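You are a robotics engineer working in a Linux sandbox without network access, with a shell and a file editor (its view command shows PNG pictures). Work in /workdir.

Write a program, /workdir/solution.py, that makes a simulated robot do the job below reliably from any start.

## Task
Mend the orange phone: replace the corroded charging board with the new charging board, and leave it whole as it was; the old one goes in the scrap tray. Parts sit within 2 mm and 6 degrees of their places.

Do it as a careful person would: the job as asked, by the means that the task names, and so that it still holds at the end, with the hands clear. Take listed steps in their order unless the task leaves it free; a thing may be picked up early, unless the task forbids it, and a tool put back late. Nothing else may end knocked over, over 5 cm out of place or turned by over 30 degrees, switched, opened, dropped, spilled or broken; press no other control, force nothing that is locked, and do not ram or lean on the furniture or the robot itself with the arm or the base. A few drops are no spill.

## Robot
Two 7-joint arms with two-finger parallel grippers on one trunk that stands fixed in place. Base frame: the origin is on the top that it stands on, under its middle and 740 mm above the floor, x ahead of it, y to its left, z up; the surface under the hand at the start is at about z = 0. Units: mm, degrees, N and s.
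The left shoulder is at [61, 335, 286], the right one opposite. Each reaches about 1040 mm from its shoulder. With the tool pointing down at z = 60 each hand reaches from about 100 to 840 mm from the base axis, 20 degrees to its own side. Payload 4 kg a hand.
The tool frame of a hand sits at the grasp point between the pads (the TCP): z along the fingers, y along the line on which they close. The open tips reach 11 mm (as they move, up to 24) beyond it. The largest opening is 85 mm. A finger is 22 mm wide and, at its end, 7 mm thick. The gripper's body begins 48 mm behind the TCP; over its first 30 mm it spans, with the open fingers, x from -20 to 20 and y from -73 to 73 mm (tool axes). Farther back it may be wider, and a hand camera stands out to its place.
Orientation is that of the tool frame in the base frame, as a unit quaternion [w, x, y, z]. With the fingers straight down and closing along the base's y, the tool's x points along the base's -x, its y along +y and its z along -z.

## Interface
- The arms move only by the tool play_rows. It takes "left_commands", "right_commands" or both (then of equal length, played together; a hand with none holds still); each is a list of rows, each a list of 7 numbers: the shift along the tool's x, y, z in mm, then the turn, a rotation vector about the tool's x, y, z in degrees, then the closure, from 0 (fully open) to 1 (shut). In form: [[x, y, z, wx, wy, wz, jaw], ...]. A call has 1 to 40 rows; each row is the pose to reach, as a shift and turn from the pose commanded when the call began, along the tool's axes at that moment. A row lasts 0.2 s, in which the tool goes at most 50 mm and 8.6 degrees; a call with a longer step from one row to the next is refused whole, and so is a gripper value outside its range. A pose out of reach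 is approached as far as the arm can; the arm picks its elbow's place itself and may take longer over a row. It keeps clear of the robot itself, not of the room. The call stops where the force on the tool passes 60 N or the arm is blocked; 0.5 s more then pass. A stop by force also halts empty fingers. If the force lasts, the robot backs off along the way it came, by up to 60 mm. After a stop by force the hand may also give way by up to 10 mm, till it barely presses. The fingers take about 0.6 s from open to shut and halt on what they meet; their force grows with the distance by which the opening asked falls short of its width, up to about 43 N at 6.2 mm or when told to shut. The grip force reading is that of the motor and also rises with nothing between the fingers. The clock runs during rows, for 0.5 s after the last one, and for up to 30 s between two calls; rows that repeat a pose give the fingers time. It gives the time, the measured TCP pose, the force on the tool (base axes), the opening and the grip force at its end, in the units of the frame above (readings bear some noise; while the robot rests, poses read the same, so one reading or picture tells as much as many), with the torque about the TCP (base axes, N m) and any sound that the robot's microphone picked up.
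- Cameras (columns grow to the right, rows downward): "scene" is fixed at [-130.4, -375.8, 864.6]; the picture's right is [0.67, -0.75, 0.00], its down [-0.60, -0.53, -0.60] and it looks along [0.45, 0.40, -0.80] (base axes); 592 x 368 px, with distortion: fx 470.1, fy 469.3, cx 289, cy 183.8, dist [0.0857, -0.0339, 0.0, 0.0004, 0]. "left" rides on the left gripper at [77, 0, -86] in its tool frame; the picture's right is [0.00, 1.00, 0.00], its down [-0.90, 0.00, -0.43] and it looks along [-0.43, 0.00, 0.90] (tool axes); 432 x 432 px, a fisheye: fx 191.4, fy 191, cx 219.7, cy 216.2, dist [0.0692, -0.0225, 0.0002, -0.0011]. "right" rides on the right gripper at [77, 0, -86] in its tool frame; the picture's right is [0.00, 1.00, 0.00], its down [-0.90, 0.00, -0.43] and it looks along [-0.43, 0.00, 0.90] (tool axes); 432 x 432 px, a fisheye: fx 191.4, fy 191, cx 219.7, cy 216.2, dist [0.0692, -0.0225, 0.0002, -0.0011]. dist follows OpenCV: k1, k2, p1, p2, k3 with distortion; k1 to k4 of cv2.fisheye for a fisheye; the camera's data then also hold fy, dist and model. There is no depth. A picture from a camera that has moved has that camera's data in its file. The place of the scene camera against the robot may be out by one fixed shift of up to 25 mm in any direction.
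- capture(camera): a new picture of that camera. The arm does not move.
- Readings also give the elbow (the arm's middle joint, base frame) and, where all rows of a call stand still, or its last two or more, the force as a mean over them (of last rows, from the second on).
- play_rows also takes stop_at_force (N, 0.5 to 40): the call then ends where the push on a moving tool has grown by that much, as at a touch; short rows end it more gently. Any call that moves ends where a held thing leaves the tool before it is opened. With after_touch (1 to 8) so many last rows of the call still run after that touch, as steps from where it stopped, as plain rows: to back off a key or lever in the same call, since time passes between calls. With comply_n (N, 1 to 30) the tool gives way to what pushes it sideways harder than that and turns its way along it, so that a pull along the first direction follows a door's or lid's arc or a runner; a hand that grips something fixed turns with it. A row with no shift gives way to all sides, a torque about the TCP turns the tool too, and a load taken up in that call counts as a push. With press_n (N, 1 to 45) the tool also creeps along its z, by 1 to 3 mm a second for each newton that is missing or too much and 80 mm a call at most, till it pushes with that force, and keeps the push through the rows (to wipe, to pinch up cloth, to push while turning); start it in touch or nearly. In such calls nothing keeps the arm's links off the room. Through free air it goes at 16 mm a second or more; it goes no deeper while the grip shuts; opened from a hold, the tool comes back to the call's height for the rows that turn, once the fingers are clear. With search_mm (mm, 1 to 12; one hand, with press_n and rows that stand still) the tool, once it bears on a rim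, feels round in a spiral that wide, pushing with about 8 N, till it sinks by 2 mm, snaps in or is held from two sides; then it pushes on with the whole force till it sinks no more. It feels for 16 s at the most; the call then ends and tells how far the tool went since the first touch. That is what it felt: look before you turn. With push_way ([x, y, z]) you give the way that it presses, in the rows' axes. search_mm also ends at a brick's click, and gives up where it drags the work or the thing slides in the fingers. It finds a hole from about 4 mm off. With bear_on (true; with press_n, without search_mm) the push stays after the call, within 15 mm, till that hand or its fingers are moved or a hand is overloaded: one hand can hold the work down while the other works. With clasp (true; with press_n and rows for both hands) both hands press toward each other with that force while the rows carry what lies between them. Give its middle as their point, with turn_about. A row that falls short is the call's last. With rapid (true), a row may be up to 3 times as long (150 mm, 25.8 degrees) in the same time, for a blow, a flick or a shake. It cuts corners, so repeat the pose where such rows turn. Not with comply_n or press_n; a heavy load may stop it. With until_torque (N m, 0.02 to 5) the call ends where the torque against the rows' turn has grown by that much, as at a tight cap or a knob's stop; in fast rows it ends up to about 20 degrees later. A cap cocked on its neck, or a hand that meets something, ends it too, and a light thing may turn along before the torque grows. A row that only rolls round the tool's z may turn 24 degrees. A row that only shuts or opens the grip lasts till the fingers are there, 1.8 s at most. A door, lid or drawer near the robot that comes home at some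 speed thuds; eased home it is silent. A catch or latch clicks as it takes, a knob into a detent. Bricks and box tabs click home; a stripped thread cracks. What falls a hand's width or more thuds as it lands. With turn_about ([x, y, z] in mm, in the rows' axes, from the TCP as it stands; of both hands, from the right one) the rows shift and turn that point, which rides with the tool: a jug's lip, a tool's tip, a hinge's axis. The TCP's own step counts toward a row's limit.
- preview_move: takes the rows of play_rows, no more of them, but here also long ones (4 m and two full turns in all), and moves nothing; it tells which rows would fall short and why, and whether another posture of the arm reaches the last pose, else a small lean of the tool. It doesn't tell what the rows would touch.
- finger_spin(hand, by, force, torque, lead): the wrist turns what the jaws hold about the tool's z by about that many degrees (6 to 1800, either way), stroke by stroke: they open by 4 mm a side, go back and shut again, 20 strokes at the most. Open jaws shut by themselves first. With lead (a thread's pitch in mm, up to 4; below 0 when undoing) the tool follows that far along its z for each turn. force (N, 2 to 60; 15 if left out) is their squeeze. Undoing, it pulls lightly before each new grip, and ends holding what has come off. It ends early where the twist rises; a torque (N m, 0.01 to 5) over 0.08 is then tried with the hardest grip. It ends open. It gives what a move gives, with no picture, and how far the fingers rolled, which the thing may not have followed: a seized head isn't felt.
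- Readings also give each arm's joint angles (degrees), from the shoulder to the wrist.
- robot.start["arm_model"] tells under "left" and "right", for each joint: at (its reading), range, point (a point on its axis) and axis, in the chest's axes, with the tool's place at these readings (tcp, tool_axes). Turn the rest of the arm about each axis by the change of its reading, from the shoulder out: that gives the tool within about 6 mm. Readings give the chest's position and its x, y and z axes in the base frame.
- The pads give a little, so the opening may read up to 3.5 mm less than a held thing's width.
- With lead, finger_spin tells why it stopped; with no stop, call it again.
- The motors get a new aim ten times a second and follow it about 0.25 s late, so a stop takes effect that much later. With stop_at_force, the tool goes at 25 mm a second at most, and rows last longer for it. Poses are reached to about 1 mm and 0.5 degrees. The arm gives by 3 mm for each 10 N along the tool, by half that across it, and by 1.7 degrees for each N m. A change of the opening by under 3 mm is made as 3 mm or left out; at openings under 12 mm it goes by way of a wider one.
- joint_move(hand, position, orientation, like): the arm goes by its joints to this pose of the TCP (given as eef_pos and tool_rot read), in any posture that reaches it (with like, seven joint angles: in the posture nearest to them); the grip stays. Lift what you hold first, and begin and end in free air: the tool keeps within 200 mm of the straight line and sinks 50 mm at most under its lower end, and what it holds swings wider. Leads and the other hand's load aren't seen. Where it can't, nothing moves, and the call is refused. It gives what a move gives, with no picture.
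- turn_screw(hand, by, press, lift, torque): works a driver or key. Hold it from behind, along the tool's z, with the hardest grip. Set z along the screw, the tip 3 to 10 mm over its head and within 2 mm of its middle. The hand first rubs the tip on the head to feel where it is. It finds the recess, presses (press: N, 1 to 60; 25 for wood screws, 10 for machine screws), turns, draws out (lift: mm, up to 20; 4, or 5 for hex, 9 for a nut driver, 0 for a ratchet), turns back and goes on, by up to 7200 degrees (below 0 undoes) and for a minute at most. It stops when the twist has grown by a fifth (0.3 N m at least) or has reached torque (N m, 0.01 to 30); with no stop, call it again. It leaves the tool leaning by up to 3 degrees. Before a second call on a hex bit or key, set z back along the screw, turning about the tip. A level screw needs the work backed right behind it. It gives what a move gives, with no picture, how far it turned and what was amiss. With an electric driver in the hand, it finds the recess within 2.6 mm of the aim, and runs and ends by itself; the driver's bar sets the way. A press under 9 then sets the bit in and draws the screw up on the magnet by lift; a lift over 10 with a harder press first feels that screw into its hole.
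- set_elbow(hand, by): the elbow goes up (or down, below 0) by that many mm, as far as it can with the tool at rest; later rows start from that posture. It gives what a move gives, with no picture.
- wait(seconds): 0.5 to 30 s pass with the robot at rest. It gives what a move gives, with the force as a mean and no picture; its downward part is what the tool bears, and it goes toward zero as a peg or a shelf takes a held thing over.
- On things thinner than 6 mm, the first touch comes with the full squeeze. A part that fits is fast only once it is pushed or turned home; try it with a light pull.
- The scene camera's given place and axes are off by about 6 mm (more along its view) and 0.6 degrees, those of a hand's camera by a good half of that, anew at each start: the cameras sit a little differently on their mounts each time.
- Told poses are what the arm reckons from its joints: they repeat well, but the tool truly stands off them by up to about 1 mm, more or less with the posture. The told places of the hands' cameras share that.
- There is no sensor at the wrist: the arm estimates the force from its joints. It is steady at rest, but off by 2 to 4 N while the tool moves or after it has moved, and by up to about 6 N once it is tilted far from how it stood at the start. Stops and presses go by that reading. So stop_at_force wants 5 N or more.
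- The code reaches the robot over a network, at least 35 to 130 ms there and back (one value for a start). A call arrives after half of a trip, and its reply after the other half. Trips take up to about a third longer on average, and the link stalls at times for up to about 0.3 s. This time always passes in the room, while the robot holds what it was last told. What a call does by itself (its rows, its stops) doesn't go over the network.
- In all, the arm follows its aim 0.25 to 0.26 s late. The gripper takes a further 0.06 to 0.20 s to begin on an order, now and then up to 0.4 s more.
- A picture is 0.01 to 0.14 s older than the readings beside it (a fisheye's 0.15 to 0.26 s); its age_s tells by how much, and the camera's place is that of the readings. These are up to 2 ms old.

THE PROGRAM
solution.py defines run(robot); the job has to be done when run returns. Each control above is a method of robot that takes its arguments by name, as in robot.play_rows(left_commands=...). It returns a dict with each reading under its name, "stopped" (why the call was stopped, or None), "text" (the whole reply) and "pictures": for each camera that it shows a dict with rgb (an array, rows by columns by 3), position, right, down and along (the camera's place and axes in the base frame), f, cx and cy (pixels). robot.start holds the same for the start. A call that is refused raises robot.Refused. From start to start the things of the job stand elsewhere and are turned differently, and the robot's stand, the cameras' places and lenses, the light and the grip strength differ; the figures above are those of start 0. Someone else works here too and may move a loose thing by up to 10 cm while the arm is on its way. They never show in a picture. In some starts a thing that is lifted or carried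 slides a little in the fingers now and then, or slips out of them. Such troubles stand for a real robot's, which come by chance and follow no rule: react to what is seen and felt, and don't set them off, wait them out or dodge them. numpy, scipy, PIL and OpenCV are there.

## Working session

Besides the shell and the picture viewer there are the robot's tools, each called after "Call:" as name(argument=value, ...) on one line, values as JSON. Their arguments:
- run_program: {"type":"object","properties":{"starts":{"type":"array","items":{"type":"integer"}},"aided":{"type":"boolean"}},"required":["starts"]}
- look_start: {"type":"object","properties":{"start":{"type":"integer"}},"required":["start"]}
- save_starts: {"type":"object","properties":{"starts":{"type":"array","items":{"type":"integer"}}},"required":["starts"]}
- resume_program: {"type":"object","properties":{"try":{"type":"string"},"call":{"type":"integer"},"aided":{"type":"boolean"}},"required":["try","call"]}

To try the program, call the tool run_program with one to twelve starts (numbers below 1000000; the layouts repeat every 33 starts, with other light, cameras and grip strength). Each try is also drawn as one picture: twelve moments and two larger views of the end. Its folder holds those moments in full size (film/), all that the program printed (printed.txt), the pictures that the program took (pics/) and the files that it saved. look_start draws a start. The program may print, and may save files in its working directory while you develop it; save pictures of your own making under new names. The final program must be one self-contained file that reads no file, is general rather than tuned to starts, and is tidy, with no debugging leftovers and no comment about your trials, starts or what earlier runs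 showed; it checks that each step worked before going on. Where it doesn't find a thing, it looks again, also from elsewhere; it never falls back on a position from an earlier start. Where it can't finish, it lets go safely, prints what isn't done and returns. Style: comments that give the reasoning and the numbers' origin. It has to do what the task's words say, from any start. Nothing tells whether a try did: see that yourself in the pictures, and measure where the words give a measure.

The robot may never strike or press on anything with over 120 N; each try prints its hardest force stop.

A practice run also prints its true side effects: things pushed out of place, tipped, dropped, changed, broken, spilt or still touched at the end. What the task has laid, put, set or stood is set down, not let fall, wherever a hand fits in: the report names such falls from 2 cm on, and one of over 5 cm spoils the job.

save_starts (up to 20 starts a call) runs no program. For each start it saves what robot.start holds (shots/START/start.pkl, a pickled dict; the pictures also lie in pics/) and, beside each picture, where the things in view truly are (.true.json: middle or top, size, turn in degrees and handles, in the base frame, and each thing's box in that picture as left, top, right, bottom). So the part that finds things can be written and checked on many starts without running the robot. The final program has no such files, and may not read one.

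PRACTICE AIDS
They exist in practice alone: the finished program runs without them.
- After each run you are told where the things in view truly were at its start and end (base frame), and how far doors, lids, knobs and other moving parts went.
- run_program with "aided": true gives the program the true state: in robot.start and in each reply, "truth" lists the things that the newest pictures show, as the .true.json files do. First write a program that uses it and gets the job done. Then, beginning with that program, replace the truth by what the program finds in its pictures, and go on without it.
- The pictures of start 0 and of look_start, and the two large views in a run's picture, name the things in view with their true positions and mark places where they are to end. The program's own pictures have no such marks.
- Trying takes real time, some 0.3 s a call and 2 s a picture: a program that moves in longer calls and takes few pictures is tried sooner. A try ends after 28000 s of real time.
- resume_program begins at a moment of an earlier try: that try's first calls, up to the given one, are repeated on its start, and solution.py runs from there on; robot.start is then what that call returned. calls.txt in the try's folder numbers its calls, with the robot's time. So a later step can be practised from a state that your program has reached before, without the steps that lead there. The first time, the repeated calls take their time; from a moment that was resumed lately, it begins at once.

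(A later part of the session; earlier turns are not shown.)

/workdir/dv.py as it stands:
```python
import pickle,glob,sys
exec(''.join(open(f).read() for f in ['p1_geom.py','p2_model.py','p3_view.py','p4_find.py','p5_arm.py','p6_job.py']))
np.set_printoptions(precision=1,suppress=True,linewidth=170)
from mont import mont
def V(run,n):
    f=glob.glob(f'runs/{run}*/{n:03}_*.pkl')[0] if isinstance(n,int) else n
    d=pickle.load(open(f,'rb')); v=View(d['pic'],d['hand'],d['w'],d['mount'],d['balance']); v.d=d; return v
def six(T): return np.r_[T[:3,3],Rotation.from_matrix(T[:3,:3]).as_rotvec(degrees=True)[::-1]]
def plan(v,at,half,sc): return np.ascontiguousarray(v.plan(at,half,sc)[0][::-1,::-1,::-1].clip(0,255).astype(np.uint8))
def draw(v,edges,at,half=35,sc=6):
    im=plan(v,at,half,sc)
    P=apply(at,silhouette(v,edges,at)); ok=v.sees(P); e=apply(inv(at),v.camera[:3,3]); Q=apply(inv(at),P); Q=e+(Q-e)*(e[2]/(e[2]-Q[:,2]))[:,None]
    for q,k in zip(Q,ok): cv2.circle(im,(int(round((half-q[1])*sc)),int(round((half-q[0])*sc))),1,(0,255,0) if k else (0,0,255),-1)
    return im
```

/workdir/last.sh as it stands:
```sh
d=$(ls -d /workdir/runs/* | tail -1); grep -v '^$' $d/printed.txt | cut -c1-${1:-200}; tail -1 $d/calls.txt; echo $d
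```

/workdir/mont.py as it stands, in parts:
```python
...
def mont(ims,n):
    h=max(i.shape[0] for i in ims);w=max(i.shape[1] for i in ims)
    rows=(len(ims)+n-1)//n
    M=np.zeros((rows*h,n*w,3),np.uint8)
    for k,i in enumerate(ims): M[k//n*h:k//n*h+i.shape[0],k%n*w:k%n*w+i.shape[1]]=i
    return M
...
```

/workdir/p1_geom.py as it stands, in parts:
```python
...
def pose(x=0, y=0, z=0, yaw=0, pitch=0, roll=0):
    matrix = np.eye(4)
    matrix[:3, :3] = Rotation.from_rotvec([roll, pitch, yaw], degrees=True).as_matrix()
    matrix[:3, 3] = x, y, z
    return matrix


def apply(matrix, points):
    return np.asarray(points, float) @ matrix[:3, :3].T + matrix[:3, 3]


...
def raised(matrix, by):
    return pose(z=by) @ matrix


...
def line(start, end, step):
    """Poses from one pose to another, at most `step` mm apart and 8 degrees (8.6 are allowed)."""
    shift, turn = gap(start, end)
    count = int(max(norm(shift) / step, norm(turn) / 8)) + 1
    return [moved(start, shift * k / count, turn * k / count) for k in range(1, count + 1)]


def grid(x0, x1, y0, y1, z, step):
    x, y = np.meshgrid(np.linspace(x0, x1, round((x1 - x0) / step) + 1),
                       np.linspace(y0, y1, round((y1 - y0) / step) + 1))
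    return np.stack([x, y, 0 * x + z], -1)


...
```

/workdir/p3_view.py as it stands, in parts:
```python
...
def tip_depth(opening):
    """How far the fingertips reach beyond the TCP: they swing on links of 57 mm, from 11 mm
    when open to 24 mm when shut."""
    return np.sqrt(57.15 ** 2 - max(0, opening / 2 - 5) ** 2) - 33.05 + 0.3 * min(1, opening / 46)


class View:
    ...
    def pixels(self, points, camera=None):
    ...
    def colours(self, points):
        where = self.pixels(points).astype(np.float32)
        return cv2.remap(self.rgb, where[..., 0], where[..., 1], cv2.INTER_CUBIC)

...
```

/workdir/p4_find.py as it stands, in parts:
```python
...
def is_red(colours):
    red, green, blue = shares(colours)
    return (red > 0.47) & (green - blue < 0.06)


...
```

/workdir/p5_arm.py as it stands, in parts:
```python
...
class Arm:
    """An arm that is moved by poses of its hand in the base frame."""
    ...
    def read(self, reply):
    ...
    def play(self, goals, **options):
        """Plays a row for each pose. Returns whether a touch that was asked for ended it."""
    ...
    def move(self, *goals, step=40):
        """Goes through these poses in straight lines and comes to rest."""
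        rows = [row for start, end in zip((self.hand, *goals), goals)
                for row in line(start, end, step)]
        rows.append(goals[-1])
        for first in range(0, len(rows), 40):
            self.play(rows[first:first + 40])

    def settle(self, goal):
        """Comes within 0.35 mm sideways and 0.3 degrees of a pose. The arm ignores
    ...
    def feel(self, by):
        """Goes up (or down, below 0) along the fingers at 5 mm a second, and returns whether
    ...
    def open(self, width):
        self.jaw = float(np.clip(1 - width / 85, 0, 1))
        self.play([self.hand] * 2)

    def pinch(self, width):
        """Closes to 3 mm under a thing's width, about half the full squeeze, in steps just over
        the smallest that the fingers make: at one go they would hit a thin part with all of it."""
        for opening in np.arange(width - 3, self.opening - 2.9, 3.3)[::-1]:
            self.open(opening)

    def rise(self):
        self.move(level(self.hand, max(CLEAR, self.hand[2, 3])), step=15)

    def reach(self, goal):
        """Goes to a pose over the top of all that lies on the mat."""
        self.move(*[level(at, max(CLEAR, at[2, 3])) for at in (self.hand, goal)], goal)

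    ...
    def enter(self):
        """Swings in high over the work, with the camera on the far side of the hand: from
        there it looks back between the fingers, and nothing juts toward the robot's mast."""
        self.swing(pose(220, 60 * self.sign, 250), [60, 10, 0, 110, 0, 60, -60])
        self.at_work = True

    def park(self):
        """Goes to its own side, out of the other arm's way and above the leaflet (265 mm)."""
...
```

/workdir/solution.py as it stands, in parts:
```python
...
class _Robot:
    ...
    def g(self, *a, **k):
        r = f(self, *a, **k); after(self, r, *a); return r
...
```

View /workdir/runs/026_start39/film.png

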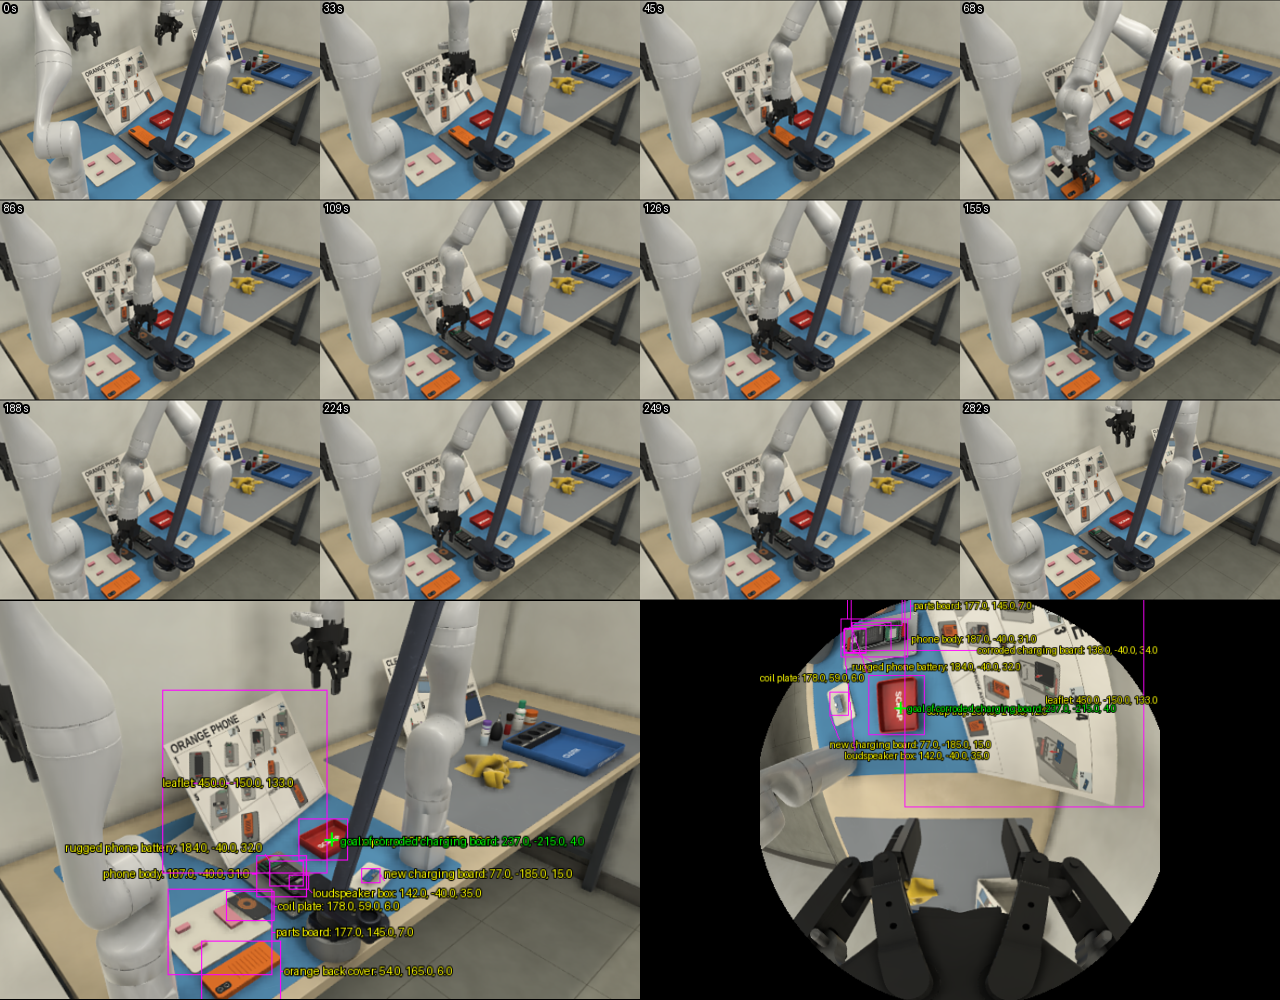

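```bash
cd /workdir; cat mont.py; cat > y1.py <<'E'
from dv import *
ims=[]
for r,ns in (('026_start31',(17,19)),('026_start41',(14,16)),('026_start42',(14,16))):
    for n in ns:
        v=V(r,n); at=v.hand@v.d['grasp']
        strip = apply(at, grid(-13, -11, -13, 13, -4, 1))
        print(r,n,is_red(v.colours(strip)).mean(),[(t['name'][:8],t['centre']) for t in v.d['truth'] if t['name'][:4] in('loud','corr') and 'centre' in t], six(at))
        im=v.rgb[:,:,::-1].clip(0,255).astype(np.uint8).copy()
        c=v.pixels(at[:3,3]).astype(int)
        im=cv2.resize(im[c[1]-60:c[1]+60,c[0]-60:c[0]+60],None,fx=3,fy=3,interpolation=cv2.INTER_CUBIC)
        for p in v.pixels(strip).reshape(-1,2)[::4]: cv2.circle(im,tuple(((p-c+60.5)*3).astype(int)),1,(0,255,0),-1)
        ims.append(im)
cv2.imwrite('v/y1.png',np.vstack([np.hstack(ims[0::2]),np.hstack(ims[1::2])]))
E
python y1.py
```

```text
import pickle,numpy as np,cv2,sys
def mont(ims,n):
    h=max(i.shape[0] for i in ims);w=max(i.shape[1] for i in ims)
    rows=(len(ims)+n-1)//n
    M=np.zeros((rows*h,n*w,3),np.uint8)
    for k,i in enumerate(ims): M[k//n*h:k//n*h+i.shape[0],k%n*w:k%n*w+i.shape[1]]=i
    return M
if __name__=='__main__':
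  for g in range(3):
    ims=[]
    for s in range(g*12,g*12+12):
        d=pickle.load(open(f'shots/{s}/start.pkl','rb'))
        im=d['pictures']['scene']['rgb'][:,:,::-1].copy()
        cv2.putText(im,str(s),(5,20),0,0.7,(0,255,255),2)
        ims.append(im)
    cv2.imwrite(f'v/scene{g}.png',mont(ims,3))
026_start31 17 0.0 [('loudspea', [142.0, -39.0, 44.0]), ('corroded', [138.0, -40.0, 43.0])] [142.6 -39.3  46.2   0.2   0.    0. ]
026_start31 19 0.9135802469135802 [('loudspea', [142.0, -39.0, 45.0]), ('corroded', [138.0, -40.0, 34.0])] [142.4 -39.1  45.9  -0.3   0.    0. ]
026_start41 14 0.0 [('loudspea', [142.0, -40.0, 44.0]), ('corroded', [138.0, -40.0, 43.0])] [140.7 -40.3  46.3  -0.3  -0.3   0.2]
026_start41 16 1.0 [('loudspea', [142.0, -39.0, 44.0]), ('corroded', [138.0, -40.0, 34.0])] [140.9 -39.6  45.7   0.1  -0.5   0.1]
026_start42 14 0.0 [('loudspea', [141.0, -39.0, 43.0]), ('corroded', [138.0, -40.0, 34.0])] [142.3 -38.8  45.6  -0.6  -0.1   0.1]
026_start42 16 0.9876543209876543 [('loudspea', [142.0, -38.0, 44.0]), ('corroded', [138.0, -40.0, 34.0])] [142.5 -37.8  45.7  -0.5   0.2   0.3]
```

View /workdir/v/y1.png

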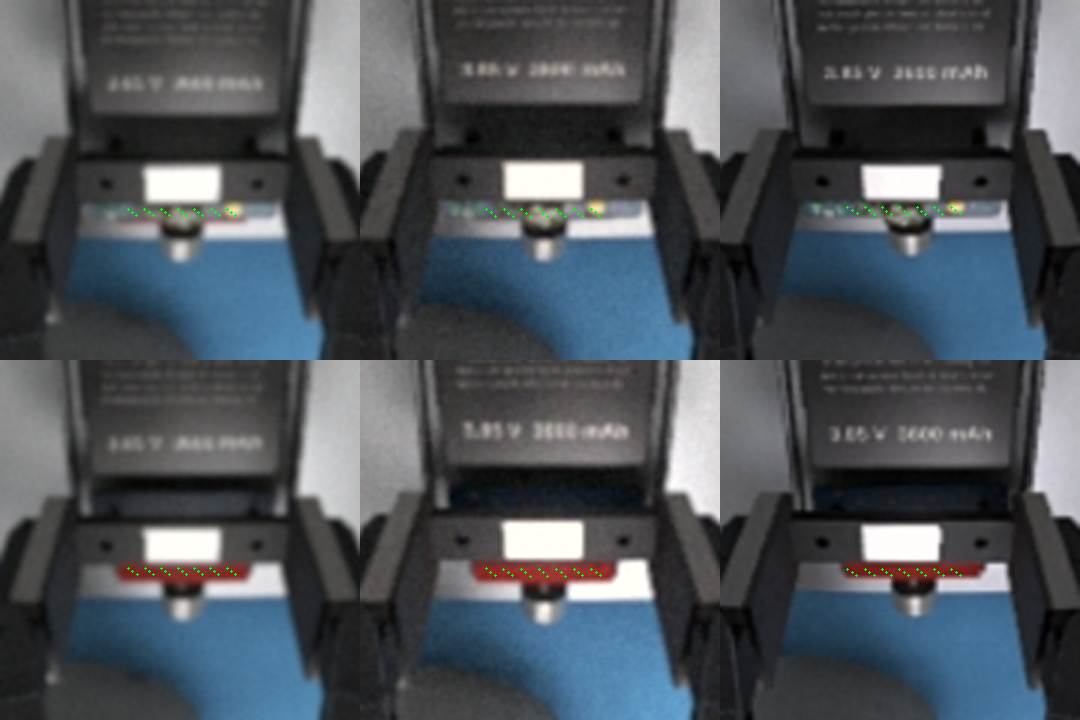

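```bash
cd /workdir; grep -l 'comes along' runs/*/printed.txt; cat > y2.py <<'E'
from dv import *
ims=[]
for n in (12,13,14):
    v=V('026_start39',n)
    print(n,six(v.hand))
    im=v.rgb[:,:,::-1].clip(0,255).astype(np.uint8).copy()
    c=v.pixels(np.array([178,59,6.])).astype(int)
    ims.append(cv2.resize(im[c[1]-70:c[1]+70,c[0]-70:c[0]+70],None,fx=3,fy=3,interpolation=cv2.INTER_CUBIC))
for t in v.d['truth']: print(t)
cv2.imwrite('v/y1.png',mont(ims,3))
E
python y2.py
```

```text
runs/023_start12/printed.txt
runs/023_start16/printed.txt
runs/023_start17/printed.txt
runs/026_start31/printed.txt
runs/026_start41/printed.txt
runs/026_start42/printed.txt
12 [178.5   9.4  79.8  -0.2   0.    0.1]
13 [177.7  60.   79.4   0.2   0.   -0.1]
14 [178.6  58.9  69.3   5.5   0.   -0.1]
{'name': 'rugged phone battery', 'centre': [184.0, -40.0, 32.0], 'size': [44.0, 58.0, 9.0], 'yaw': -90.0, 'tilt': 0, 'foot_top_z': [28.0, 37.0]}
{'name': 'new charging board', 'centre': [77.0, -185.0, 15.0], 'size': [46.0, 20.0, 4.0], 'yaw': -77.0, 'tilt': 0, 'foot_top_z': [13.0, 17.0]}
{'name': 'loudspeaker box', 'centre': [142.0, -40.0, 35.0], 'size': [48.0, 12.0, 4.0], 'yaw': -90.0, 'tilt': 0, 'foot_top_z': [33.0, 37.0]}
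{'name': 'coil plate', 'centre': [178.0, 59.0, 6.0], 'size': [48.0, 88.0, 2.0], 'yaw': -84.0, 'tilt': 10, 'foot_top_z': [0.0, 11.0]}
{'name': 'phone body', 'centre': [187.0, -40.0, 31.0], 'size': [58.0, 128.0, 15.0], 'yaw': -90.0, 'tilt': 0, 'foot_top_z': [24.0, 39.0]}
{'name': 'orange back cover', 'centre': [54.0, 165.0, 6.0], 'size': [58.0, 128.0, 12.0], 'yaw': 0.0, 'tilt': 0, 'foot_top_z': [0.0, 12.0]}
{'name': 'corroded charging board', 'centre': [138.0, -40.0, 34.0], 'size': [46.0, 20.0, 4.0], 'yaw': -90.0, 'tilt': 0, 'foot_top_z': [32.0, 36.0]}
{'name': 'scrap tray', 'top': [237.0, -215.0, 4.0], 'size': [112.0, 82.0], 'yaw': -90.0}
{'name': 'parts board', 'centre': [177.0, 145.0, 7.0], 'size': [170.0, 150.0, 13.0], 'yaw': -90.0, 'tilt': 0, 'foot_top_z': [0.0, 13.0]}
{'name': 'parts board', 'centre': [77.0, -185.0, 7.0], 'size': [100.0, 70.0, 13.0], 'yaw': -77.0, 'tilt': 0, 'foot_top_z': [0.0, 13.0]}
{'name': 'scrap tray', 'centre': [237.0, -215.0, 12.0], 'size': [120.0, 90.0, 24.0], 'yaw': -90.0, 'tilt': 0, 'foot_top_z': [0.0, 24.0]}
{'name': 'leaflet', 'centre': [450.0, -150.0, 133.0], 'size': [420.0, 193.0, 265.0], 'yaw': -74.0, 'tilt': 0, 'foot_top_z': [0.0, 265.0]}
```

View /workdir/v/y1.png

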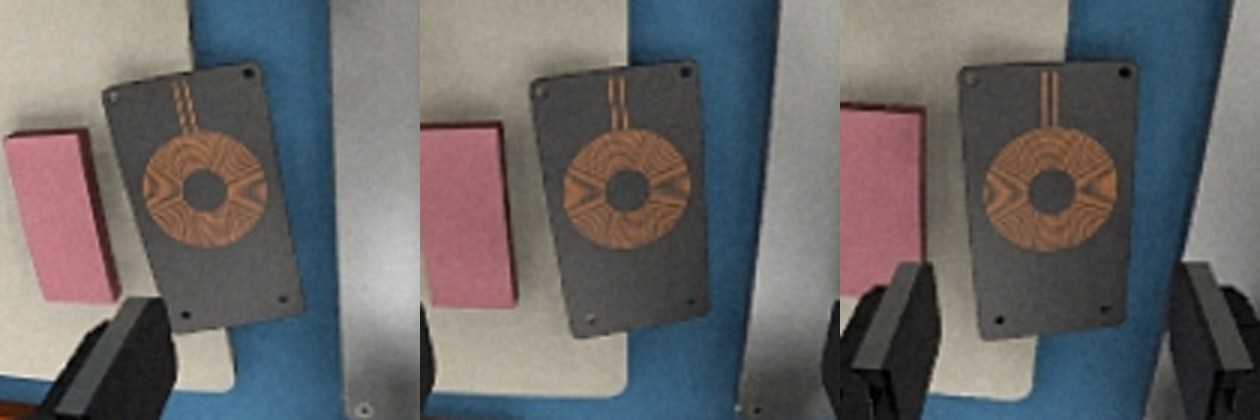

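```bash
cd /workdir; ls -lt x*.py e*.py t*.py | head -40 | awk '{print $5,$8,$9}' | tr '\n' ';'; echo; for f in x1.py x2.py x3.py; do echo "--- $f"; cat $f | cut -c1-220; done; ls runs | sed 's/_start.*//' | uniq -c | tr '\n' ' '
```

```text
419 00:14 ed.py;1052 00:01 x3.py;783 23:26 x2.py;528 23:03 x1.py;1268 22:44 t19.py;758 22:41 t18.py;752 22:41 t17.py;468 22:35 t11.py;955 22:34 t16.py;592 22:34 t15.py;1006 22:33 t14.py;1714 22:33 t13.py;832 22:32 t12.py;415 22:31 t10.py;444 22:30 t9.py;3175 22:29 t7.py;548 22:28 t8.py;419 22:26 t6.py;515 22:26 t5.py;894 22:26 t4.py;2943 22:22 e10.py;452 22:09 t3.py;1836 22:08 t2.py;511 22:08 t1.py;3578 21:56 e9.py;1655 21:39 e8.py;1141 21:30 e7.py;678 21:24 e6.py;1587 21:20 e5.py;1353 21:18 e4.py;745 21:11 e3.py;789 21:09 e2.py;867 21:08 e1.py;596 21:07 tab.py;
--- x1.py
def run(robot):
    a=Arm(robot,'right'); a.open(55)
    for step,f in [(0.94,5),(1,5),(2,5),(1,7),(3,7)]:
        res=[]
        for k in range(12):
            g=pose(187-4*k,-40+12*k,100); a.move(raised(g,17)); a.settle(g); z=a.hand[2,3]
            n=round(12/step); t=a.play([a.hand@pose(z=-step*i) for i in range(1,n+1)],stop_at_force=f)
            res.append((round(z-a.hand[2,3]-n*step,1), int(t), a.force[2]))
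        print(step,f,[r for r in res if r[1]], [float(r[0]) for r in res if not r[1]])
    print('\n'*3000)
--- x2.py
import pickle
def run(robot):
    a=Arm(robot,'left'); a.jaw=1-50/85
    print(a.hand[:3,3],a.opening)
    def tell(t):
        r=robot.capture(camera='left'); T=[t for t in r['truth'] if t['name'].startswith('corr') and 'centre' in t]
        pickle.dump(dict(pic=r['pictures']['left']),open(t+'.pkl','wb'))
        print(t,a.hand[:3,3],a.opening,[(t['centre'],t['tilt'],t['foot_top_z']) for t in T])
    try:
        a.pinch(46); tell('g'); a.feel(9); tell('l')
        for k in range(5):
            r=robot.wait(seconds=6); a.read(r); print(r['stopped'],r['left_grip_force']); tell(f'w{k}')
        a.move(raised(a.hand,5))
        for k in range(8):
            a.move(pose(y=-15)@a.hand,step=12); tell(f'm{k}')
    except Trouble as e: print(e); tell('x')
    print('\n'*3000)
--- x3.py
def run(robot):
    a=Arm(robot,'right'); a.open(55); c=np.array([141.8,10.0])
    def tell():
        T={t['name'][:4]:t for t in robot.capture(camera='right')['truth'] if 'centre' in t}
        return [T[k]['foot_top_z'] if k in T else None for k in('loud','corr')]
    for depth,under,dx in [(3.4,3,0),(4.2,3,0),(5.2,3,0),(6.5,3,0),(4.2,1.3,0),(6.5,1.3,0),(4.2,3,9),(6.5,3,9)]:
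        out=[]
        for k in range(5):
            g=pose(c[0]+dx,c[1],37+21.15-depth)
            try:
                a.move(g,step=3); a.settle(g,0.3); z0=a.hand[2,3]
                for o in np.arange(48-under,a.opening-2.9,3.3)[::-1]: a.open(o)
                w=a.opening; f=a.force[2]; z1=a.hand[2,3]
                a.move(raised(a.hand,4),step=1.5); t=tell()
                out.append(f"w{w} dz{z1-z0:.1f} F{f:.0f} s{t[0][0]:.0f} b{t[1] and t[1][0]}")
                a.move(raised(a.hand,-3.8),step=1.5)
            except Trouble as e: out.append('T')
            a.open(55); a.move(raised(a.hand,4))
        print(depth,under,dx,out)
    print('\n'*3000)
      1 002       1 004       1 005       1 006       1 007       1 008       1 009       1 010       1 011       1 012       1 013       1 014       1 015       8 016       1 017       1 018       1 019       1 020      12 021       1 022      12 023       1 024      12 025      12 026 
```

```bash
cd /workdir; cat > exp.sh <<'E'
cd /workdir; cat p1_geom.py p2_model.py p3_view.py p4_find.py p5_arm.py p6_job.py exphook.py $1 > solution.py; python -c "import solution"
E
cat > exphook.py <<'E'

import pickle as _pk, traceback as _tb
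np.set_printoptions(precision=1, suppress=True, linewidth=200)
def six(T): return np.r_[T[:3, 3], Rotation.from_matrix(T[:3, :3]).as_rotvec(degrees=True)[::-1]]
_n=[0]
def tell(a, key, tag=''):
    r=a.robot.capture(camera=a.side); T=[t for t in r['truth'] if t['name'].startswith(key) and 'centre' in t]
    if not T: T=[t for t in a.robot.capture(camera='scene')['truth'] if t['name'].startswith(key) and 'centre' in t]
    _n[0]+=1
    _pk.dump(dict(pic=r['pictures'][a.side],hand=a.hand,w=a.opening,mount=a.mount,balance=a.balance,holder=a.holder,grasp=a.grasp,truth=r['truth']),open(f'{_n[0]:03}_x.pkl','wb'))
    print(f'#{_n[0]}',tag,'hand',six(a.hand),'w',a.opening,'F',a.force,[(t['centre'],t['yaw']+90,t['tilt'],t['foot_top_z']) for t in T])
    return T[0] if T else None
def run(robot):
    try: exp(robot)
    except Exception: print(_tb.format_exc()[-900:])
    print('\n'*3000)
E
cat > x4.py <<'E'
def exp(robot):
    a=Arm(robot,'right'); a.mount=np.array([1.9,3.9,2.7,0,.2,-.1]); a.holder=pose(186.6,-39.6,-.1)
    at=pose(178.3,59.7,6.9,5.8,-0.5,9.5)
    a.open(30); g=at@pose(0,-5,tip_depth(30))
    a.reach(g@pose(z=8)); a.settle(g@pose(z=6)); print(a.feel(-10)); tell(a,'coil','touch')
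    a.move(a.hand@pose(z=-2),step=1); tell(a,'coil','press')
    for k in range(3):
        a.move(pose(x=-15)@a.hand,step=3); tell(a,'coil','drag')
    a.move(a.hand@pose(yaw=-6),step=3); tell(a,'coil','turn')
    for k in range(2):
        a.move(a.hand@pose(y=4),step=2); tell(a,'coil','up')
    a.move(a.hand@pose(z=10),step=3); tell(a,'coil','off')
E
sh exp.sh x4.py
```

```text
(no output)
```

Call:
resume_program(try="026_start39", call=54, aided=true)

```text
start 39: the program ran to its end; ended at 135 s after 24 calls; force stops 0; side effects: none; picture: runs/027_start39/film.png
truly, at the start (base frame, mm): new charging board middle [77.0, -185.0, 15.0], turned -77.0 degrees; phone body middle [187.0, -40.0, 31.0], turned -90.0 degrees; orange back cover middle [187.0, -40.0, 34.0], turned -90.0 degrees; scrap tray top [237.0, -215.0, 4.0], turned -90.0 degrees; leaflet middle [450.0, -150.0, 133.0], turned -74.0 degrees; scrap tray middle [237.0, -215.0, 12.0], turned -90.0 degrees
truly, at the end (base frame, mm): rugged phone battery middle [184.0, -40.0, 32.0], turned -90.0 degrees; new charging board middle [77.0, -185.0, 15.0], turned -77.0 degrees; loudspeaker box middle [142.0, -40.0, 35.0], turned -90.0 degrees; coil plate middle [176.0, 55.0, 5.0], turned -91.0 degrees; phone body middle [187.0, -40.0, 31.0], turned -90.0 degrees; orange back cover middle [54.0, 165.0, 6.0], turned 0.0 degrees; corroded charging board middle [138.0, -40.0, 34.0], turned -90.0 degrees; scrap tray top [237.0, -215.0, 4.0], turned -90.0 degrees; parts board middle [177.0, 145.0, 7.0], turned -90.0 degrees; parts board middle [77.0, -185.0, 7.0], turned -77.0 degrees; scrap tray middle [237.0, -215.0, 12.0], turned -90.0 degrees; leaflet middle [450.0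, -150.0, 133.0], turned -74.0 degrees
```

```bash
cd /workdir; sh last.sh
```

```text
True
#1 touch hand [178.7  51.   28.9   5.6  -0.6   9.2] w 30.4 F [1.3, 1.0, 1.4] [([178.0, 59.0, 6.0], 6.0, 9, [0.0, 11.0])]
#2 press hand [178.7  51.1  28.7   5.6  -0.6   9.3] w 30.4 F [1.0, 0.1, 5.3] [([178.0, 59.0, 6.0], 6.0, 9, [0.0, 11.0])]
#3 drag hand [164.9  52.   28.9   6.   -0.7   9.4] w 30.8 F [4.6, -1.6, 5.6] [([178.0, 59.0, 6.0], 6.0, 10, [0.0, 11.0])]
#4 drag hand [149.2  51.9  28.9   6.   -0.7   9.4] w 30.8 F [6.2, -0.8, 4.2] [([178.0, 59.0, 6.0], 6.0, 10, [0.0, 11.0])]
#5 drag hand [134.7  51.9  28.7   5.9  -0.8   9.4] w 30.8 F [6.4, 0.3, 5.9] [([177.0, 59.0, 6.0], 5.0, 10, [0.0, 11.0])]
#6 turn hand [133.6  52.2  28.7   0.   -0.1   9.6] w 30.8 F [3.3, 0.1, 5.3] [([177.0, 55.0, 5.0], -1.0, 10, [0.0, 10.0])]
#7 up hand [133.6  53.9  29.2  -0.1  -0.1   9.2] w 30.8 F [0.9, -3.1, 5.2] [([177.0, 55.0, 5.0], -1.0, 9, [0.0, 10.0])]
#8 up hand [133.1  59.5  30.6  -0.2  -0.2   9.4] w 21.3 F [3.6, -0.6, 8.1] [([176.0, 55.0, 5.0], -1.0, 9, [0.0, 10.0])]
#9 off hand [133.8  58.2  38.5  -0.2  -0.2   9.5] w 30.0 F [1.5, -0.7, 0.2] [([176.0, 55.0, 5.0], -1.0, 10, [0.0, 10.0])]
78 135.4 s capture
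/workdir/runs/027_start39
```

```bash
cd /workdir; cat > x4.py <<'E'
def exp(robot):
    a=Arm(robot,'right'); a.mount=np.array([1.9,3.9,2.7,0,.2,-.1]); a.holder=pose(186.6,-39.6,-.1)
    at=pose(178.3,59.7,6.9,5.8,-0.5,9.5)
    a.open(0); g=at@pose(0,-3,tip_depth(0))
    a.reach(g@pose(z=8)); a.settle(g@pose(z=6)); print(a.feel(-10)); tell(a,'coil','touch')
    for d in (1.5,1.5,2):
        a.move(a.hand@pose(z=-d),step=1); tell(a,'coil','press')
        a.play(line(a.hand,a.hand@pose(x=-12),2)); tell(a,'coil','drag')
    a.move(a.hand@pose(z=10),step=3); tell(a,'coil','off')
    a.move(pose(178,50,60)); a.move(pose(178,27,40)); print(a.feel(-20)); tell(a,'coil','mat')
    a.move(a.hand@pose(z=0.3)@pose(y=12),step=2); tell(a,'coil','push')
    a.move(a.hand@pose(y=8),step=2); tell(a,'coil','push')
E
sh exp.sh x4.py
```

```text
(no output)
```

Call:
resume_program(try="026_start39", call=54, aided=true)

```text
start 39: the program ran to its end; ended at 143 s after 29 calls; force stops 0; side effects: mend coil is still touched; picture: runs/028_start39/film.png
truly, at the start (base frame, mm): new charging board middle [77.0, -185.0, 15.0], turned -77.0 degrees; phone body middle [187.0, -40.0, 31.0], turned -90.0 degrees; orange back cover middle [187.0, -40.0, 34.0], turned -90.0 degrees; scrap tray top [237.0, -215.0, 4.0], turned -90.0 degrees; leaflet middle [450.0, -150.0, 133.0], turned -74.0 degrees; scrap tray middle [237.0, -215.0, 12.0], turned -90.0 degrees
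truly, at the end (base frame, mm): rugged phone battery middle [184.0, -40.0, 32.0], turned -90.0 degrees; new charging board middle [77.0, -185.0, 15.0], turned -77.0 degrees; loudspeaker box middle [142.0, -40.0, 35.0], turned -90.0 degrees; coil plate middle [177.0, 59.0, 6.0], turned -85.0 degrees; phone body middle [187.0, -40.0, 31.0], turned -90.0 degrees; orange back cover middle [54.0, 165.0, 6.0], turned 0.0 degrees; corroded charging board middle [138.0, -40.0, 34.0], turned -90.0 degrees; scrap tray top [237.0, -215.0, 4.0], turned -90.0 degrees; parts board middle [177.0, 145.0, 7.0], turned -90.0 degrees; parts board middle [77.0, -185.0, 7.0], turned -77.0 degrees; scrap tray middle [237.0, -215.0, 12.0], turned -90.0 degrees; leaflet middle [450.0, -150.0, 133.0], turned -74.0 degrees
```

```bash
cd /workdir; sh last.sh
```

```text
True
#1 touch hand [178.7  52.8  29.3   5.7  -0.5   9.4] w 0.0 F [0.7, -0.1, 6.3] [([178.0, 59.0, 6.0], 6.0, 10, [0.0, 11.0])]
#2 press hand [178.6  52.9  29.2   5.6  -0.5   9.4] w 0.0 F [1.5, -2.4, 11.4] [([178.0, 59.0, 6.0], 6.0, 10, [0.0, 11.0])]
#3 drag hand [171.   54.   29.5   5.4  -0.8   9.8] w 0.0 F [7.8, -1.6, 10.2] [([178.0, 60.0, 6.0], 6.0, 10, [0.0, 11.0])]
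#4 press hand [170.8  54.   29.4   5.5  -0.8   9.8] w 0.0 F [7.1, -2.3, 12.7] [([178.0, 60.0, 6.0], 6.0, 10, [0.0, 11.0])]
#5 drag hand [159.2  53.6  29.5   5.4  -0.9   9.9] w 0.0 F [9.9, -0.7, 12.9] [([178.0, 60.0, 6.0], 6.0, 10, [0.0, 11.0])]
#6 press hand [159.1  53.6  29.3   5.4  -0.9  10. ] w 0.0 F [9.0, -1.9, 18.3] [([178.0, 60.0, 6.0], 6.0, 10, [0.0, 11.0])]
#7 drag hand [149.4  53.3  29.6   5.3  -0.9  10.1] w 0.0 F [12.0, -0.1, 15.2] [([177.0, 60.0, 6.0], 6.0, 10, [0.0, 11.0])]
#8 off hand [142.9  49.4  31.    5.6  -0.5   9.4] w 0.0 F [1.5, 1.1, -0.4] [([177.0, 59.0, 6.0], 5.0, 10, [0.0, 11.0])]
True
#9 mat hand [178.   26.7  28.2   0.1   0.   -0.1] w 0.0 F [2.1, 2.0, 1.5] [([177.0, 59.0, 6.0], 5.0, 10, [0.0, 11.0])]
#10 push hand [178.3  39.1  28.6   0.1   0.   -0.1] w 0.0 F [1.3, -1.1, 1.5] [([177.0, 59.0, 6.0], 5.0, 10, [0.0, 11.0])]
#11 push hand [177.5  47.3  28.7   0.1  -0.1  -0.1] w 0.0 F [0.9, -0.5, 2.9] [([177.0, 59.0, 6.0], 5.0, 10, [0.0, 11.0])]
83 142.7 s capture
/workdir/runs/028_start39
```

```bash
cd /workdir; grep -v '^$' runs/026_start33/printed.txt | cut -c1-150 | sed -n '1p;10,18p'; cat > x5.py <<'E'
def exp(robot):
    a=Arm(robot,'right'); a.jaw=1-45/85; a.holder=pose(187,10)
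    a.move(raised(a.hand,30),pose(170,-250,90),pose(170,-250,30),step=20); a.feel(-10); tell(a,'coil','down')
    a.open(55); a.move(raised(a.hand,10)); t=tell(a,'coil','free')
    for under,press,pitch in [(0.3,0,0),(0.8,0,0),(1.5,0,0),(3,0,0),(0.5,3,0),(1.5,3,0),(0.5,6,0),(1.5,6,0),(0.8,0,25),(1.5,3,25)]:
        w=48-under; a.open(w+9); a.open(w+6)
        g=pose(*t['centre'][:2],0,t['yaw']+90)@pose(pitch=pitch)@pose(z=tip_depth(w+6)+8+11*np.sin(np.radians(pitch)))
        a.move(g); a.settle(g); a.feel(-14); z=a.hand[2,3]
        if press: a.move(a.hand@pose(z=-press),step=1.5)
        f=a.force[2]
        a.open(w+3); a.open(w); a.open(w); o=a.opening; f2=a.force[2]
        a.move(raised(a.hand,8),step=1.5); t=tell(a,'coil',f'{under} {press} {pitch} z{z} f{f} {f2} o{o}')
        if t['centre'][2]>3: a.move(raised(a.hand,-8),step=1.5)
        a.open(56); a.move(raised(a.hand,10)); 
E
sh exp.sh x5.py
```

```text
[14 29] SURVEY right [187.    9.9  -0.3   0.1   0.    0. ] [-0.7  1.8  0.6 -0.3 -0.2  0.2]
[34 66] LOC back cover [ 53.5 165.7  12.   89.8  -0.    0. ]  
[36 70] REST coil plate [177.2 160.   14.7   0. ]
[38 72]    confirm #10 score 0.96 d [-0.2  0.   0.  -0.1 -0.  -0. ]
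[38 72] LOC coil plate [177.8   9.9  38.4  -0.   -0.   -0. ] seat [-0.2  0.   0.  -0.1]
[44 81]    feel -11.2 False [178.3   9.2  52.3   0.2] F [-0.9 -0.6  0.8]
[48 87]    feel 9.0 False [177.9   9.3  61.3   0.2] F [-0.7 -0.1  0.5]
[48 87] PICK coil plate [ -0.6   0.  -14.1   0.    0.    0. ] w 48.0 depth 7.1
[51 98]    feel -19.4 True [178.4 160.6  28.8   0.2] F [-0.8 -0.4  1. ]
[55 101]    confirm #11 score 0.77 d [0.7 0.1 0.  0.1 0.  0. ]
```

Call:
resume_program(try="026_start33", call=48, aided=true)

```text
start 33: the program ran to its end; ended at 110 s after 24 calls; force stops 0; side effects: none; picture: runs/029_start33/film.png
truly, at the start (base frame, mm): new charging board middle [61.0, -123.0, 15.0], turned -82.0 degrees; phone body middle [187.0, 10.0, 31.0], turned -90.0 degrees; orange back cover middle [187.0, 10.0, 34.0], turned -90.0 degrees; scrap tray top [241.0, -125.0, 4.0], turned 31.0 degrees; leaflet middle [437.0, 94.0, 133.0], turned -91.0 degrees; scrap tray middle [241.0, -125.0, 12.0], turned 31.0 degrees; parts board middle [177.0, 195.0, 7.0], turned -90.0 degrees
truly, at the end (base frame, mm): rugged phone battery middle [184.0, 10.0, 32.0], turned -90.0 degrees; new charging board middle [61.0, -123.0, 15.0], turned -82.0 degrees; loudspeaker box middle [142.0, 10.0, 35.0], turned -90.0 degrees; coil plate middle [155.0, -164.0, 15.0], turned -76.0 degrees; phone body middle [187.0, 10.0, 31.0], turned -90.0 degrees; orange back cover middle [54.0, 166.0, 6.0], turned 0.0 degrees; corroded charging board middle [138.0, 10.0, 34.0], turned -90.0 degrees; scrap tray top [241.0, -125.0, 4.0], turned 31.0 degrees; scrap tray middle [241.0, -125.0, 12.0], turned 31.0 degrees; parts board middle [61.0, -123.0, 7.0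], turned -82.0 degrees; leaflet middle [437.0, 94.0, 133.0], turned -91.0 degrees; parts board middle [177.0, 195.0, 7.0], turned -90.0 degrees
```

```bash
cd /workdir; sh last.sh
```

```text
#1 down hand [ 173.7 -151.6   80.6    0.     0.1    0. ] w 48.0 F [-1.2, -1.3, -0.3] [([174.0, -151.0, 66.0], 0.0, 0, [65.0, 67.0])]
#2 free hand [ 173.1 -152.1   90.3    0.     0.1    0. ] w 54.8 F [-0.9, -0.9, -0.2] [([155.0, -164.0, 15.0], 14.0, 17, [0.0, 30.0])]
Traceback (most recent call last):
  File "solution.py", line 1020, in run
    try: exp(robot)
         ~~~^^^^^^^
  File "solution.py", line 1030, in exp
    a.move(g); a.settle(g); a.feel(-14); z=a.hand[2,3]
               ~~~~~~~~^^^
  File "solution.py", line 565, in settle
    raise Trouble('the hand does not get there')
<run_path>.Trouble: the hand does not get there
72 110.0 s play_rows
/workdir/runs/029_start33
```

```bash
cd /workdir; grep -v '^$' runs/026_start34/printed.txt | grep 'PICK coil' | head -1; sed -i 's/pose(170,-250,90),pose(170,-250,30)/pose(142,-142,90),pose(142,-142,30)/' x5.py; sh exp.sh x5.py
```

```text
[43 93] PICK coil plate [  0.2  -0.  -13.8  -0.    0.    0. ] w 48.0 depth 7.3
```

Call:
resume_program(try="026_start34", call=43, aided=true)

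```text
start 34: the program ran to its end; ended at 117 s after 24 calls; force stops 0; side effects: none; picture: runs/030_start34/film.png
truly, at the start (base frame, mm): new charging board middle [40.0, -163.0, 15.0], turned -119.0 degrees; phone body middle [187.0, -40.0, 31.0], turned -90.0 degrees; orange back cover middle [187.0, -40.0, 34.0], turned -90.0 degrees; scrap tray top [237.0, -215.0, 4.0], turned -90.0 degrees; leaflet middle [449.0, -48.0, 133.0], turned -78.0 degrees; scrap tray middle [237.0, -215.0, 12.0], turned -90.0 degrees; parts board middle [177.0, 145.0, 7.0], turned -90.0 degrees; parts board middle [40.0, -163.0, 7.0], turned -119.0 degrees
truly, at the end (base frame, mm): rugged phone battery middle [184.0, -40.0, 32.0], turned -90.0 degrees; new charging board middle [40.0, -163.0, 15.0], turned -119.0 degrees; loudspeaker box middle [142.0, -40.0, 35.0], turned -90.0 degrees; coil plate middle [143.0, -135.0, 1.0], turned -90.0 degrees; phone body middle [187.0, -40.0, 31.0], turned -90.0 degrees; orange back cover middle [53.0, 165.0, 6.0], turned 1.0 degrees; corroded charging board middle [138.0, -40.0, 34.0], turned -90.0 degrees; scrap tray top [237.0, -215.0, 4.0], turned -90.0 degrees; parts board middle [40.0, -163.0, 7.0], turned -119.0 degrees; scrap tray middle [237.0, -215.0, 12.0], turned -90.0 degrees; parts board middle [177.0, 145.0, 7.0], turned -90.0 degrees; leaflet middle [449.0, -48.0, 133.0], turned -78.0 degrees
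```

```bash
cd /workdir; sh last.sh
```

```text
#1 down hand [ 143.9 -135.3   80.1   -0.2   -0.1    0. ] w 48.0 F [0.9, 0.1, 0.8] [([144.0, -135.0, 65.0], 0.0, 1, [64.0, 67.0])]
#2 free hand [ 144.  -135.5   89.4   -0.1   -0.2    0. ] w 54.7 F [0.0, 0.0, -0.7] [([143.0, -135.0, 1.0], 0.0, 0, [0.0, 2.0])]
Traceback (most recent call last):
  File "solution.py", line 1020, in run
    try: exp(robot)
         ~~~^^^^^^^
  File "solution.py", line 1030, in exp
    a.move(g); a.settle(g); a.feel(-14); z=a.hand[2,3]
               ~~~~~~~~^^^
  File "solution.py", line 565, in settle
    raise Trouble('the hand does not get there')
<run_path>.Trouble: the hand does not get there
67 117.0 s play_rows
/workdir/runs/030_start34
```

```bash
cd /workdir; tail -26 runs/030_start34/calls.txt | head -12; python - <<'E'
s=open('x5.py').read()
s=s.replace("t=tell(a,'coil','free')","a.at_work=True; a.park(); a=Arm(robot,'left'); a.enter(); a.reach(pose(143,-135,70)); t=tell(a,'coil','free')")
open('x5.py','w').write(s)
E
sh exp.sh x5.py
```

```text
42 90.7 s play_rows
43 93.3 s play_rows
44 95.7 s play_rows
45 98.5 s play_rows
46 98.6 s capture
47 99.8 s play_rows
48 100.8 s play_rows
49 100.9 s capture
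50 101.9 s play_rows
51 102.9 s play_rows
52 104.7 s play_rows
53 105.7 s play_rows
```

Call:
resume_program(try="026_start34", call=43, aided=true)

```text
start 34: the program ran to its end; ended at 310 s after 162 calls; force stops 0; side effects: none; picture: runs/031_start34/film.png
truly, at the start (base frame, mm): new charging board middle [40.0, -163.0, 15.0], turned -119.0 degrees; phone body middle [187.0, -40.0, 31.0], turned -90.0 degrees; orange back cover middle [187.0, -40.0, 34.0], turned -90.0 degrees; scrap tray top [237.0, -215.0, 4.0], turned -90.0 degrees; leaflet middle [449.0, -48.0, 133.0], turned -78.0 degrees; scrap tray middle [237.0, -215.0, 12.0], turned -90.0 degrees; parts board middle [177.0, 145.0, 7.0], turned -90.0 degrees; parts board middle [40.0, -163.0, 7.0], turned -119.0 degrees
truly, at the end (base frame, mm): rugged phone battery middle [184.0, -40.0, 32.0], turned -90.0 degrees; new charging board middle [40.0, -163.0, 15.0], turned -119.0 degrees; loudspeaker box middle [142.0, -40.0, 35.0], turned -90.0 degrees; coil plate middle [143.0, -135.0, 1.0], turned -90.0 degrees; phone body middle [187.0, -40.0, 31.0], turned -90.0 degrees; orange back cover middle [53.0, 165.0, 6.0], turned 1.0 degrees; corroded charging board middle [138.0, -40.0, 34.0], turned -90.0 degrees; scrap tray top [237.0, -215.0, 4.0], turned -90.0 degrees; scrap tray middle [237.0, -215.0, 12.0], turned -90.0 degrees; parts board middle [40.0, -163.0, 7.0], turned -119.0 degrees; parts board middle [177.0, 145.0, 7.0], turned -90.0 degrees; leaflet middle [449.0, -48.0, 133.0], turned -78.0 degrees
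```

```bash
cd /workdir; sh last.sh; grep -n -m3 capture runs/031*/calls.txt | tail -1; sed -n '44,58p' runs/031*/calls.txt
```

```text
#1 down hand [ 143.9 -135.3   80.1   -0.2   -0.1    0. ] w 48.0 F [0.9, 0.1, 0.8] [([144.0, -135.0, 65.0], 0.0, 1, [64.0, 67.0])]
#2 free hand [ 142.7 -136.4   70.5    0.3    0.1   -0.1] w 85.1 F [1.3, -0.3, -0.4] [([143.0, -135.0, 1.0], 0.0, 0, [0.0, 2.0])]
#3 0.3 0 0 z24.4 f0.9 2.9 o47.7 hand [ 142.2 -135.4   32.4   -0.2    0.     0. ] w 47.7 F [1.7, -0.5, -1.0] [([143.0, -135.0, 1.0], 0.0, 0, [0.0, 2.0])]
#4 0.8 0 0 z24.3 f1.0 3.4 o47.7 hand [ 142.3 -135.4   32.4   -0.2    0.     0.1] w 47.7 F [1.1, -0.4, -1.1] [([143.0, -135.0, 1.0], 0.0, 0, [0.0, 2.0])]
#5 1.5 0 0 z24.8 f1.1 3.6 o46.7 hand [ 143.3 -134.8   32.9   -0.2    0.     0. ] w 46.4 F [0.9, 0.4, -1.9] [([143.0, -135.0, 1.0], 0.0, 0, [0.0, 2.0])]
#6 3 0 0 z25.1 f1.8 -0.1 o44.8 hand [ 143.1 -134.8   33.1    0.2    0.     0. ] w 44.8 F [-0.7, 0.2, -2.2] [([143.0, -135.0, 1.0], 0.0, 0, [0.0, 2.0])]
#7 0.5 3 0 z24.8 f5.7 8.0 o48.0 hand [ 143.7 -134.9   29.8   -0.1    0.1   -0.5] w 47.7 F [0.5, -0.6, -1.9] [([143.0, -135.0, 1.0], 0.0, 0, [0.0, 2.0])]
#8 1.5 3 0 z24.2 f6.0 8.6 o47.4 hand [ 142.6 -135.4   28.9   -0.1   -0.3    0.1] w 46.4 F [0.2, -0.1, -1.3] [([143.0, -135.0, 1.0], 0.0, 0, [0.0, 2.0])]
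#9 0.5 6 0 z24.3 f12.2 14.4 o49.3 hand [ 142.8 -134.8   26.6    0.     0.1    0. ] w 48.0 F [0.8, -1.1, 0.1] [([143.0, -135.0, 1.0], 0.0, 0, [0.0, 2.0])]
#10 1.5 6 0 z24.4 f11.4 13.7 o47.7 hand [ 142.6 -134.7   26.5    0.     0.1   -0.1] w 46.7 F [1.0, 0.1, -0.7] [([143.0, -135.0, 1.0], 0.0, 0, [0.0, 2.0])]
#11 0.8 0 25 z26.0 f0.3 -0.2 o48.0 hand [ 155.1 -135.3   33.9    0.    25.     0.2] w 47.7 F [0.9, -0.6, -2.7] [([143.0, -135.0, 1.0], 0.0, 0, [0.0, 2.0])]
#12 1.5 3 25 z26.2 f7.0 8.6 o47.4 hand [ 153.4 -135.7   31.5    0.    25.1   -0.3] w 46.7 F [1.8, 0.0, -1.1] [([143.0, -135.0, 1.0], 0.0, 0, [0.0, 2.0])]
205 309.6 s play_rows
/workdir/runs/031_start34
10:10 36.8 s capture
44 95.7 s play_rows
45 98.5 s play_rows
46 98.6 s capture
47 99.8 s play_rows
48 100.8 s play_rows
49 103.1 s play_rows
50 113.4 s joint_move
51 121.7 s joint_move
52 124.3 s play_rows
53 124.4 s capture
54 125.8 s play_rows
55 126.7 s play_rows
56 127.9 s play_rows
57 129.1 s play_rows
58 130.3 s play_rows
```

```bash
cd /workdir; cat > x6.py <<'E'
def exp(robot):
    a=Arm(robot,'left'); 
    for w,spots in [(0,[('mat',143,-185,0),('coil',143,-135,1.7),('plate',187,-88,10),('batt',184,-40,37),('pb',230,150,3),('rest',178,110,13),('cover',53,165,12),('tray',237,-215,4),('mat2',178,45,0)]),(30,[('coil',143,-135,1.7),('mat',165,-200,0),('pb',230,150,3)]),(53,[('mat',165,-200,0),('pb',230,150,3)]),(85,[('pb',230,150,3)])]:
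        a.rise(); a.open(w)
        for n,x,y,z in spots:
            a.reach(pose(x,y,z+tip_depth(w)+12)); a.feel(-20); h=a.hand[2,3]; f=a.force[2]; a.move(a.hand@pose(z=-3),step=1.5)
            print(w,n,'tip',round(h-tip_depth(a.opening),1),'expected',z,'f',f,'-> tip',round(a.hand[2,3]-tip_depth(a.opening),1),a.force[2],a.opening)
E
sh exp.sh x6.py
```

```text
(no output)
```

Call:
resume_program(try="031_start34", call=53, aided=true)

```text
start 34: the program ran to its end; ended at 264 s after 67 calls; force stops 0; side effects: mend rest is still touched; picture: runs/032_start34/film.png
truly, at the start (base frame, mm): new charging board middle [40.0, -163.0, 15.0], turned -119.0 degrees; phone body middle [187.0, -40.0, 31.0], turned -90.0 degrees; orange back cover middle [187.0, -40.0, 34.0], turned -90.0 degrees; scrap tray top [237.0, -215.0, 4.0], turned -90.0 degrees; leaflet middle [449.0, -48.0, 133.0], turned -78.0 degrees; scrap tray middle [237.0, -215.0, 12.0], turned -90.0 degrees; parts board middle [177.0, 145.0, 7.0], turned -90.0 degrees; parts board middle [40.0, -163.0, 7.0], turned -119.0 degrees
truly, at the end (base frame, mm): rugged phone battery middle [184.0, -40.0, 32.0], turned -90.0 degrees; new charging board middle [40.0, -163.0, 15.0], turned -119.0 degrees; loudspeaker box middle [142.0, -40.0, 35.0], turned -90.0 degrees; coil plate middle [144.0, -136.0, 1.0], turned -90.0 degrees; phone body middle [187.0, -40.0, 31.0], turned -90.0 degrees; orange back cover middle [53.0, 165.0, 6.0], turned 1.0 degrees; corroded charging board middle [138.0, -40.0, 34.0], turned -90.0 degrees; scrap tray top [237.0, -215.0, 4.0], turned -90.0 degrees; parts board middle [177.0, 145.0, 6.0], turned -90.0 degrees; leaflet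 middle [449.0, -48.0, 133.0], turned -78.0 degrees; scrap tray middle [237.0, -215.0, 12.0], turned -90.0 degrees; parts board middle [40.0, -163.0, 7.0], turned -119.0 degrees
```

```bash
cd /workdir; sh last.sh
```

```text
0 mat tip 0.2 expected 0 f 1.9 -> tip 0.1 6.9 0.0
0 coil tip 1.5 expected 1.7 f 1.3 -> tip 1.3 7.2 0.0
0 plate tip 9.9 expected 10 f 0.9 -> tip 9.9 7.2 0.0
0 batt tip 36.7 expected 37 f 0.5 -> tip 36.6 7.5 0.0
0 pb tip 4.9 expected 3 f 0.1 -> tip 4.8 9.4 0.0
0 rest tip 12.8 expected 13 f 0.9 -> tip 12.7 10.3 0.0
0 cover tip 23.3 expected 12 f -0.2 -> tip 20.4 1.4 0.0
0 tray tip 4.0 expected 4 f 0.8 -> tip 3.9 6.1 0.0
0 mat2 tip 0.2 expected 0 f 0.8 -> tip 0.1 8.2 0.0
30 coil tip 1.8 expected 1.7 f 0.8 -> tip 1.6 6.5 30.1
30 mat tip 0.5 expected 0 f 1.0 -> tip 0.4 6.5 30.1
30 pb tip 5.2 expected 3 f -0.2 -> tip 5.1 8.3 30.1
53 mat tip 0.5 expected 0 f 1.2 -> tip 0.3 5.9 53.1
53 pb tip 5.3 expected 3 f 1.5 -> tip 5.1 9.6 53.1
85 pb tip 6.1 expected 3 f 1.5 -> tip 5.8 9.1 85.8
120 264.2 s play_rows
/workdir/runs/032_start34
```

```bash
cd /workdir; grep -v '^$' runs/026_start34/printed.txt | grep 'LOC coil' | head -1; python - <<'E'
s=open('x5.py').read()
a=s.index("    a=Arm(robot,'right')"); b=s.index("    for under")
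s=s[:a]+"""    a=Arm(robot,'right'); a.at_work=True; a.park(); a=Arm(robot,'left'); a.enter(); a.open(55); g=pose(178,-40,52.5)
    a.reach(raised(g,10)); a.settle(raised(g,10)); a.feel(-10); a.pinch(48); a.feel(9); a.reach(pose(140,-165,35)); a.feel(-20); a.open(55); a.rise(); t=tell(a,'coil','free')
"""+s[b:]
open('x5.py','w').write(s)
E
sh exp.sh x5.py
```

```text
[35 81] LOC coil plate [178.4 -40.1  38.6  -0.2   0.    0. ] seat [0.1 0.1 0.  0. ]
```

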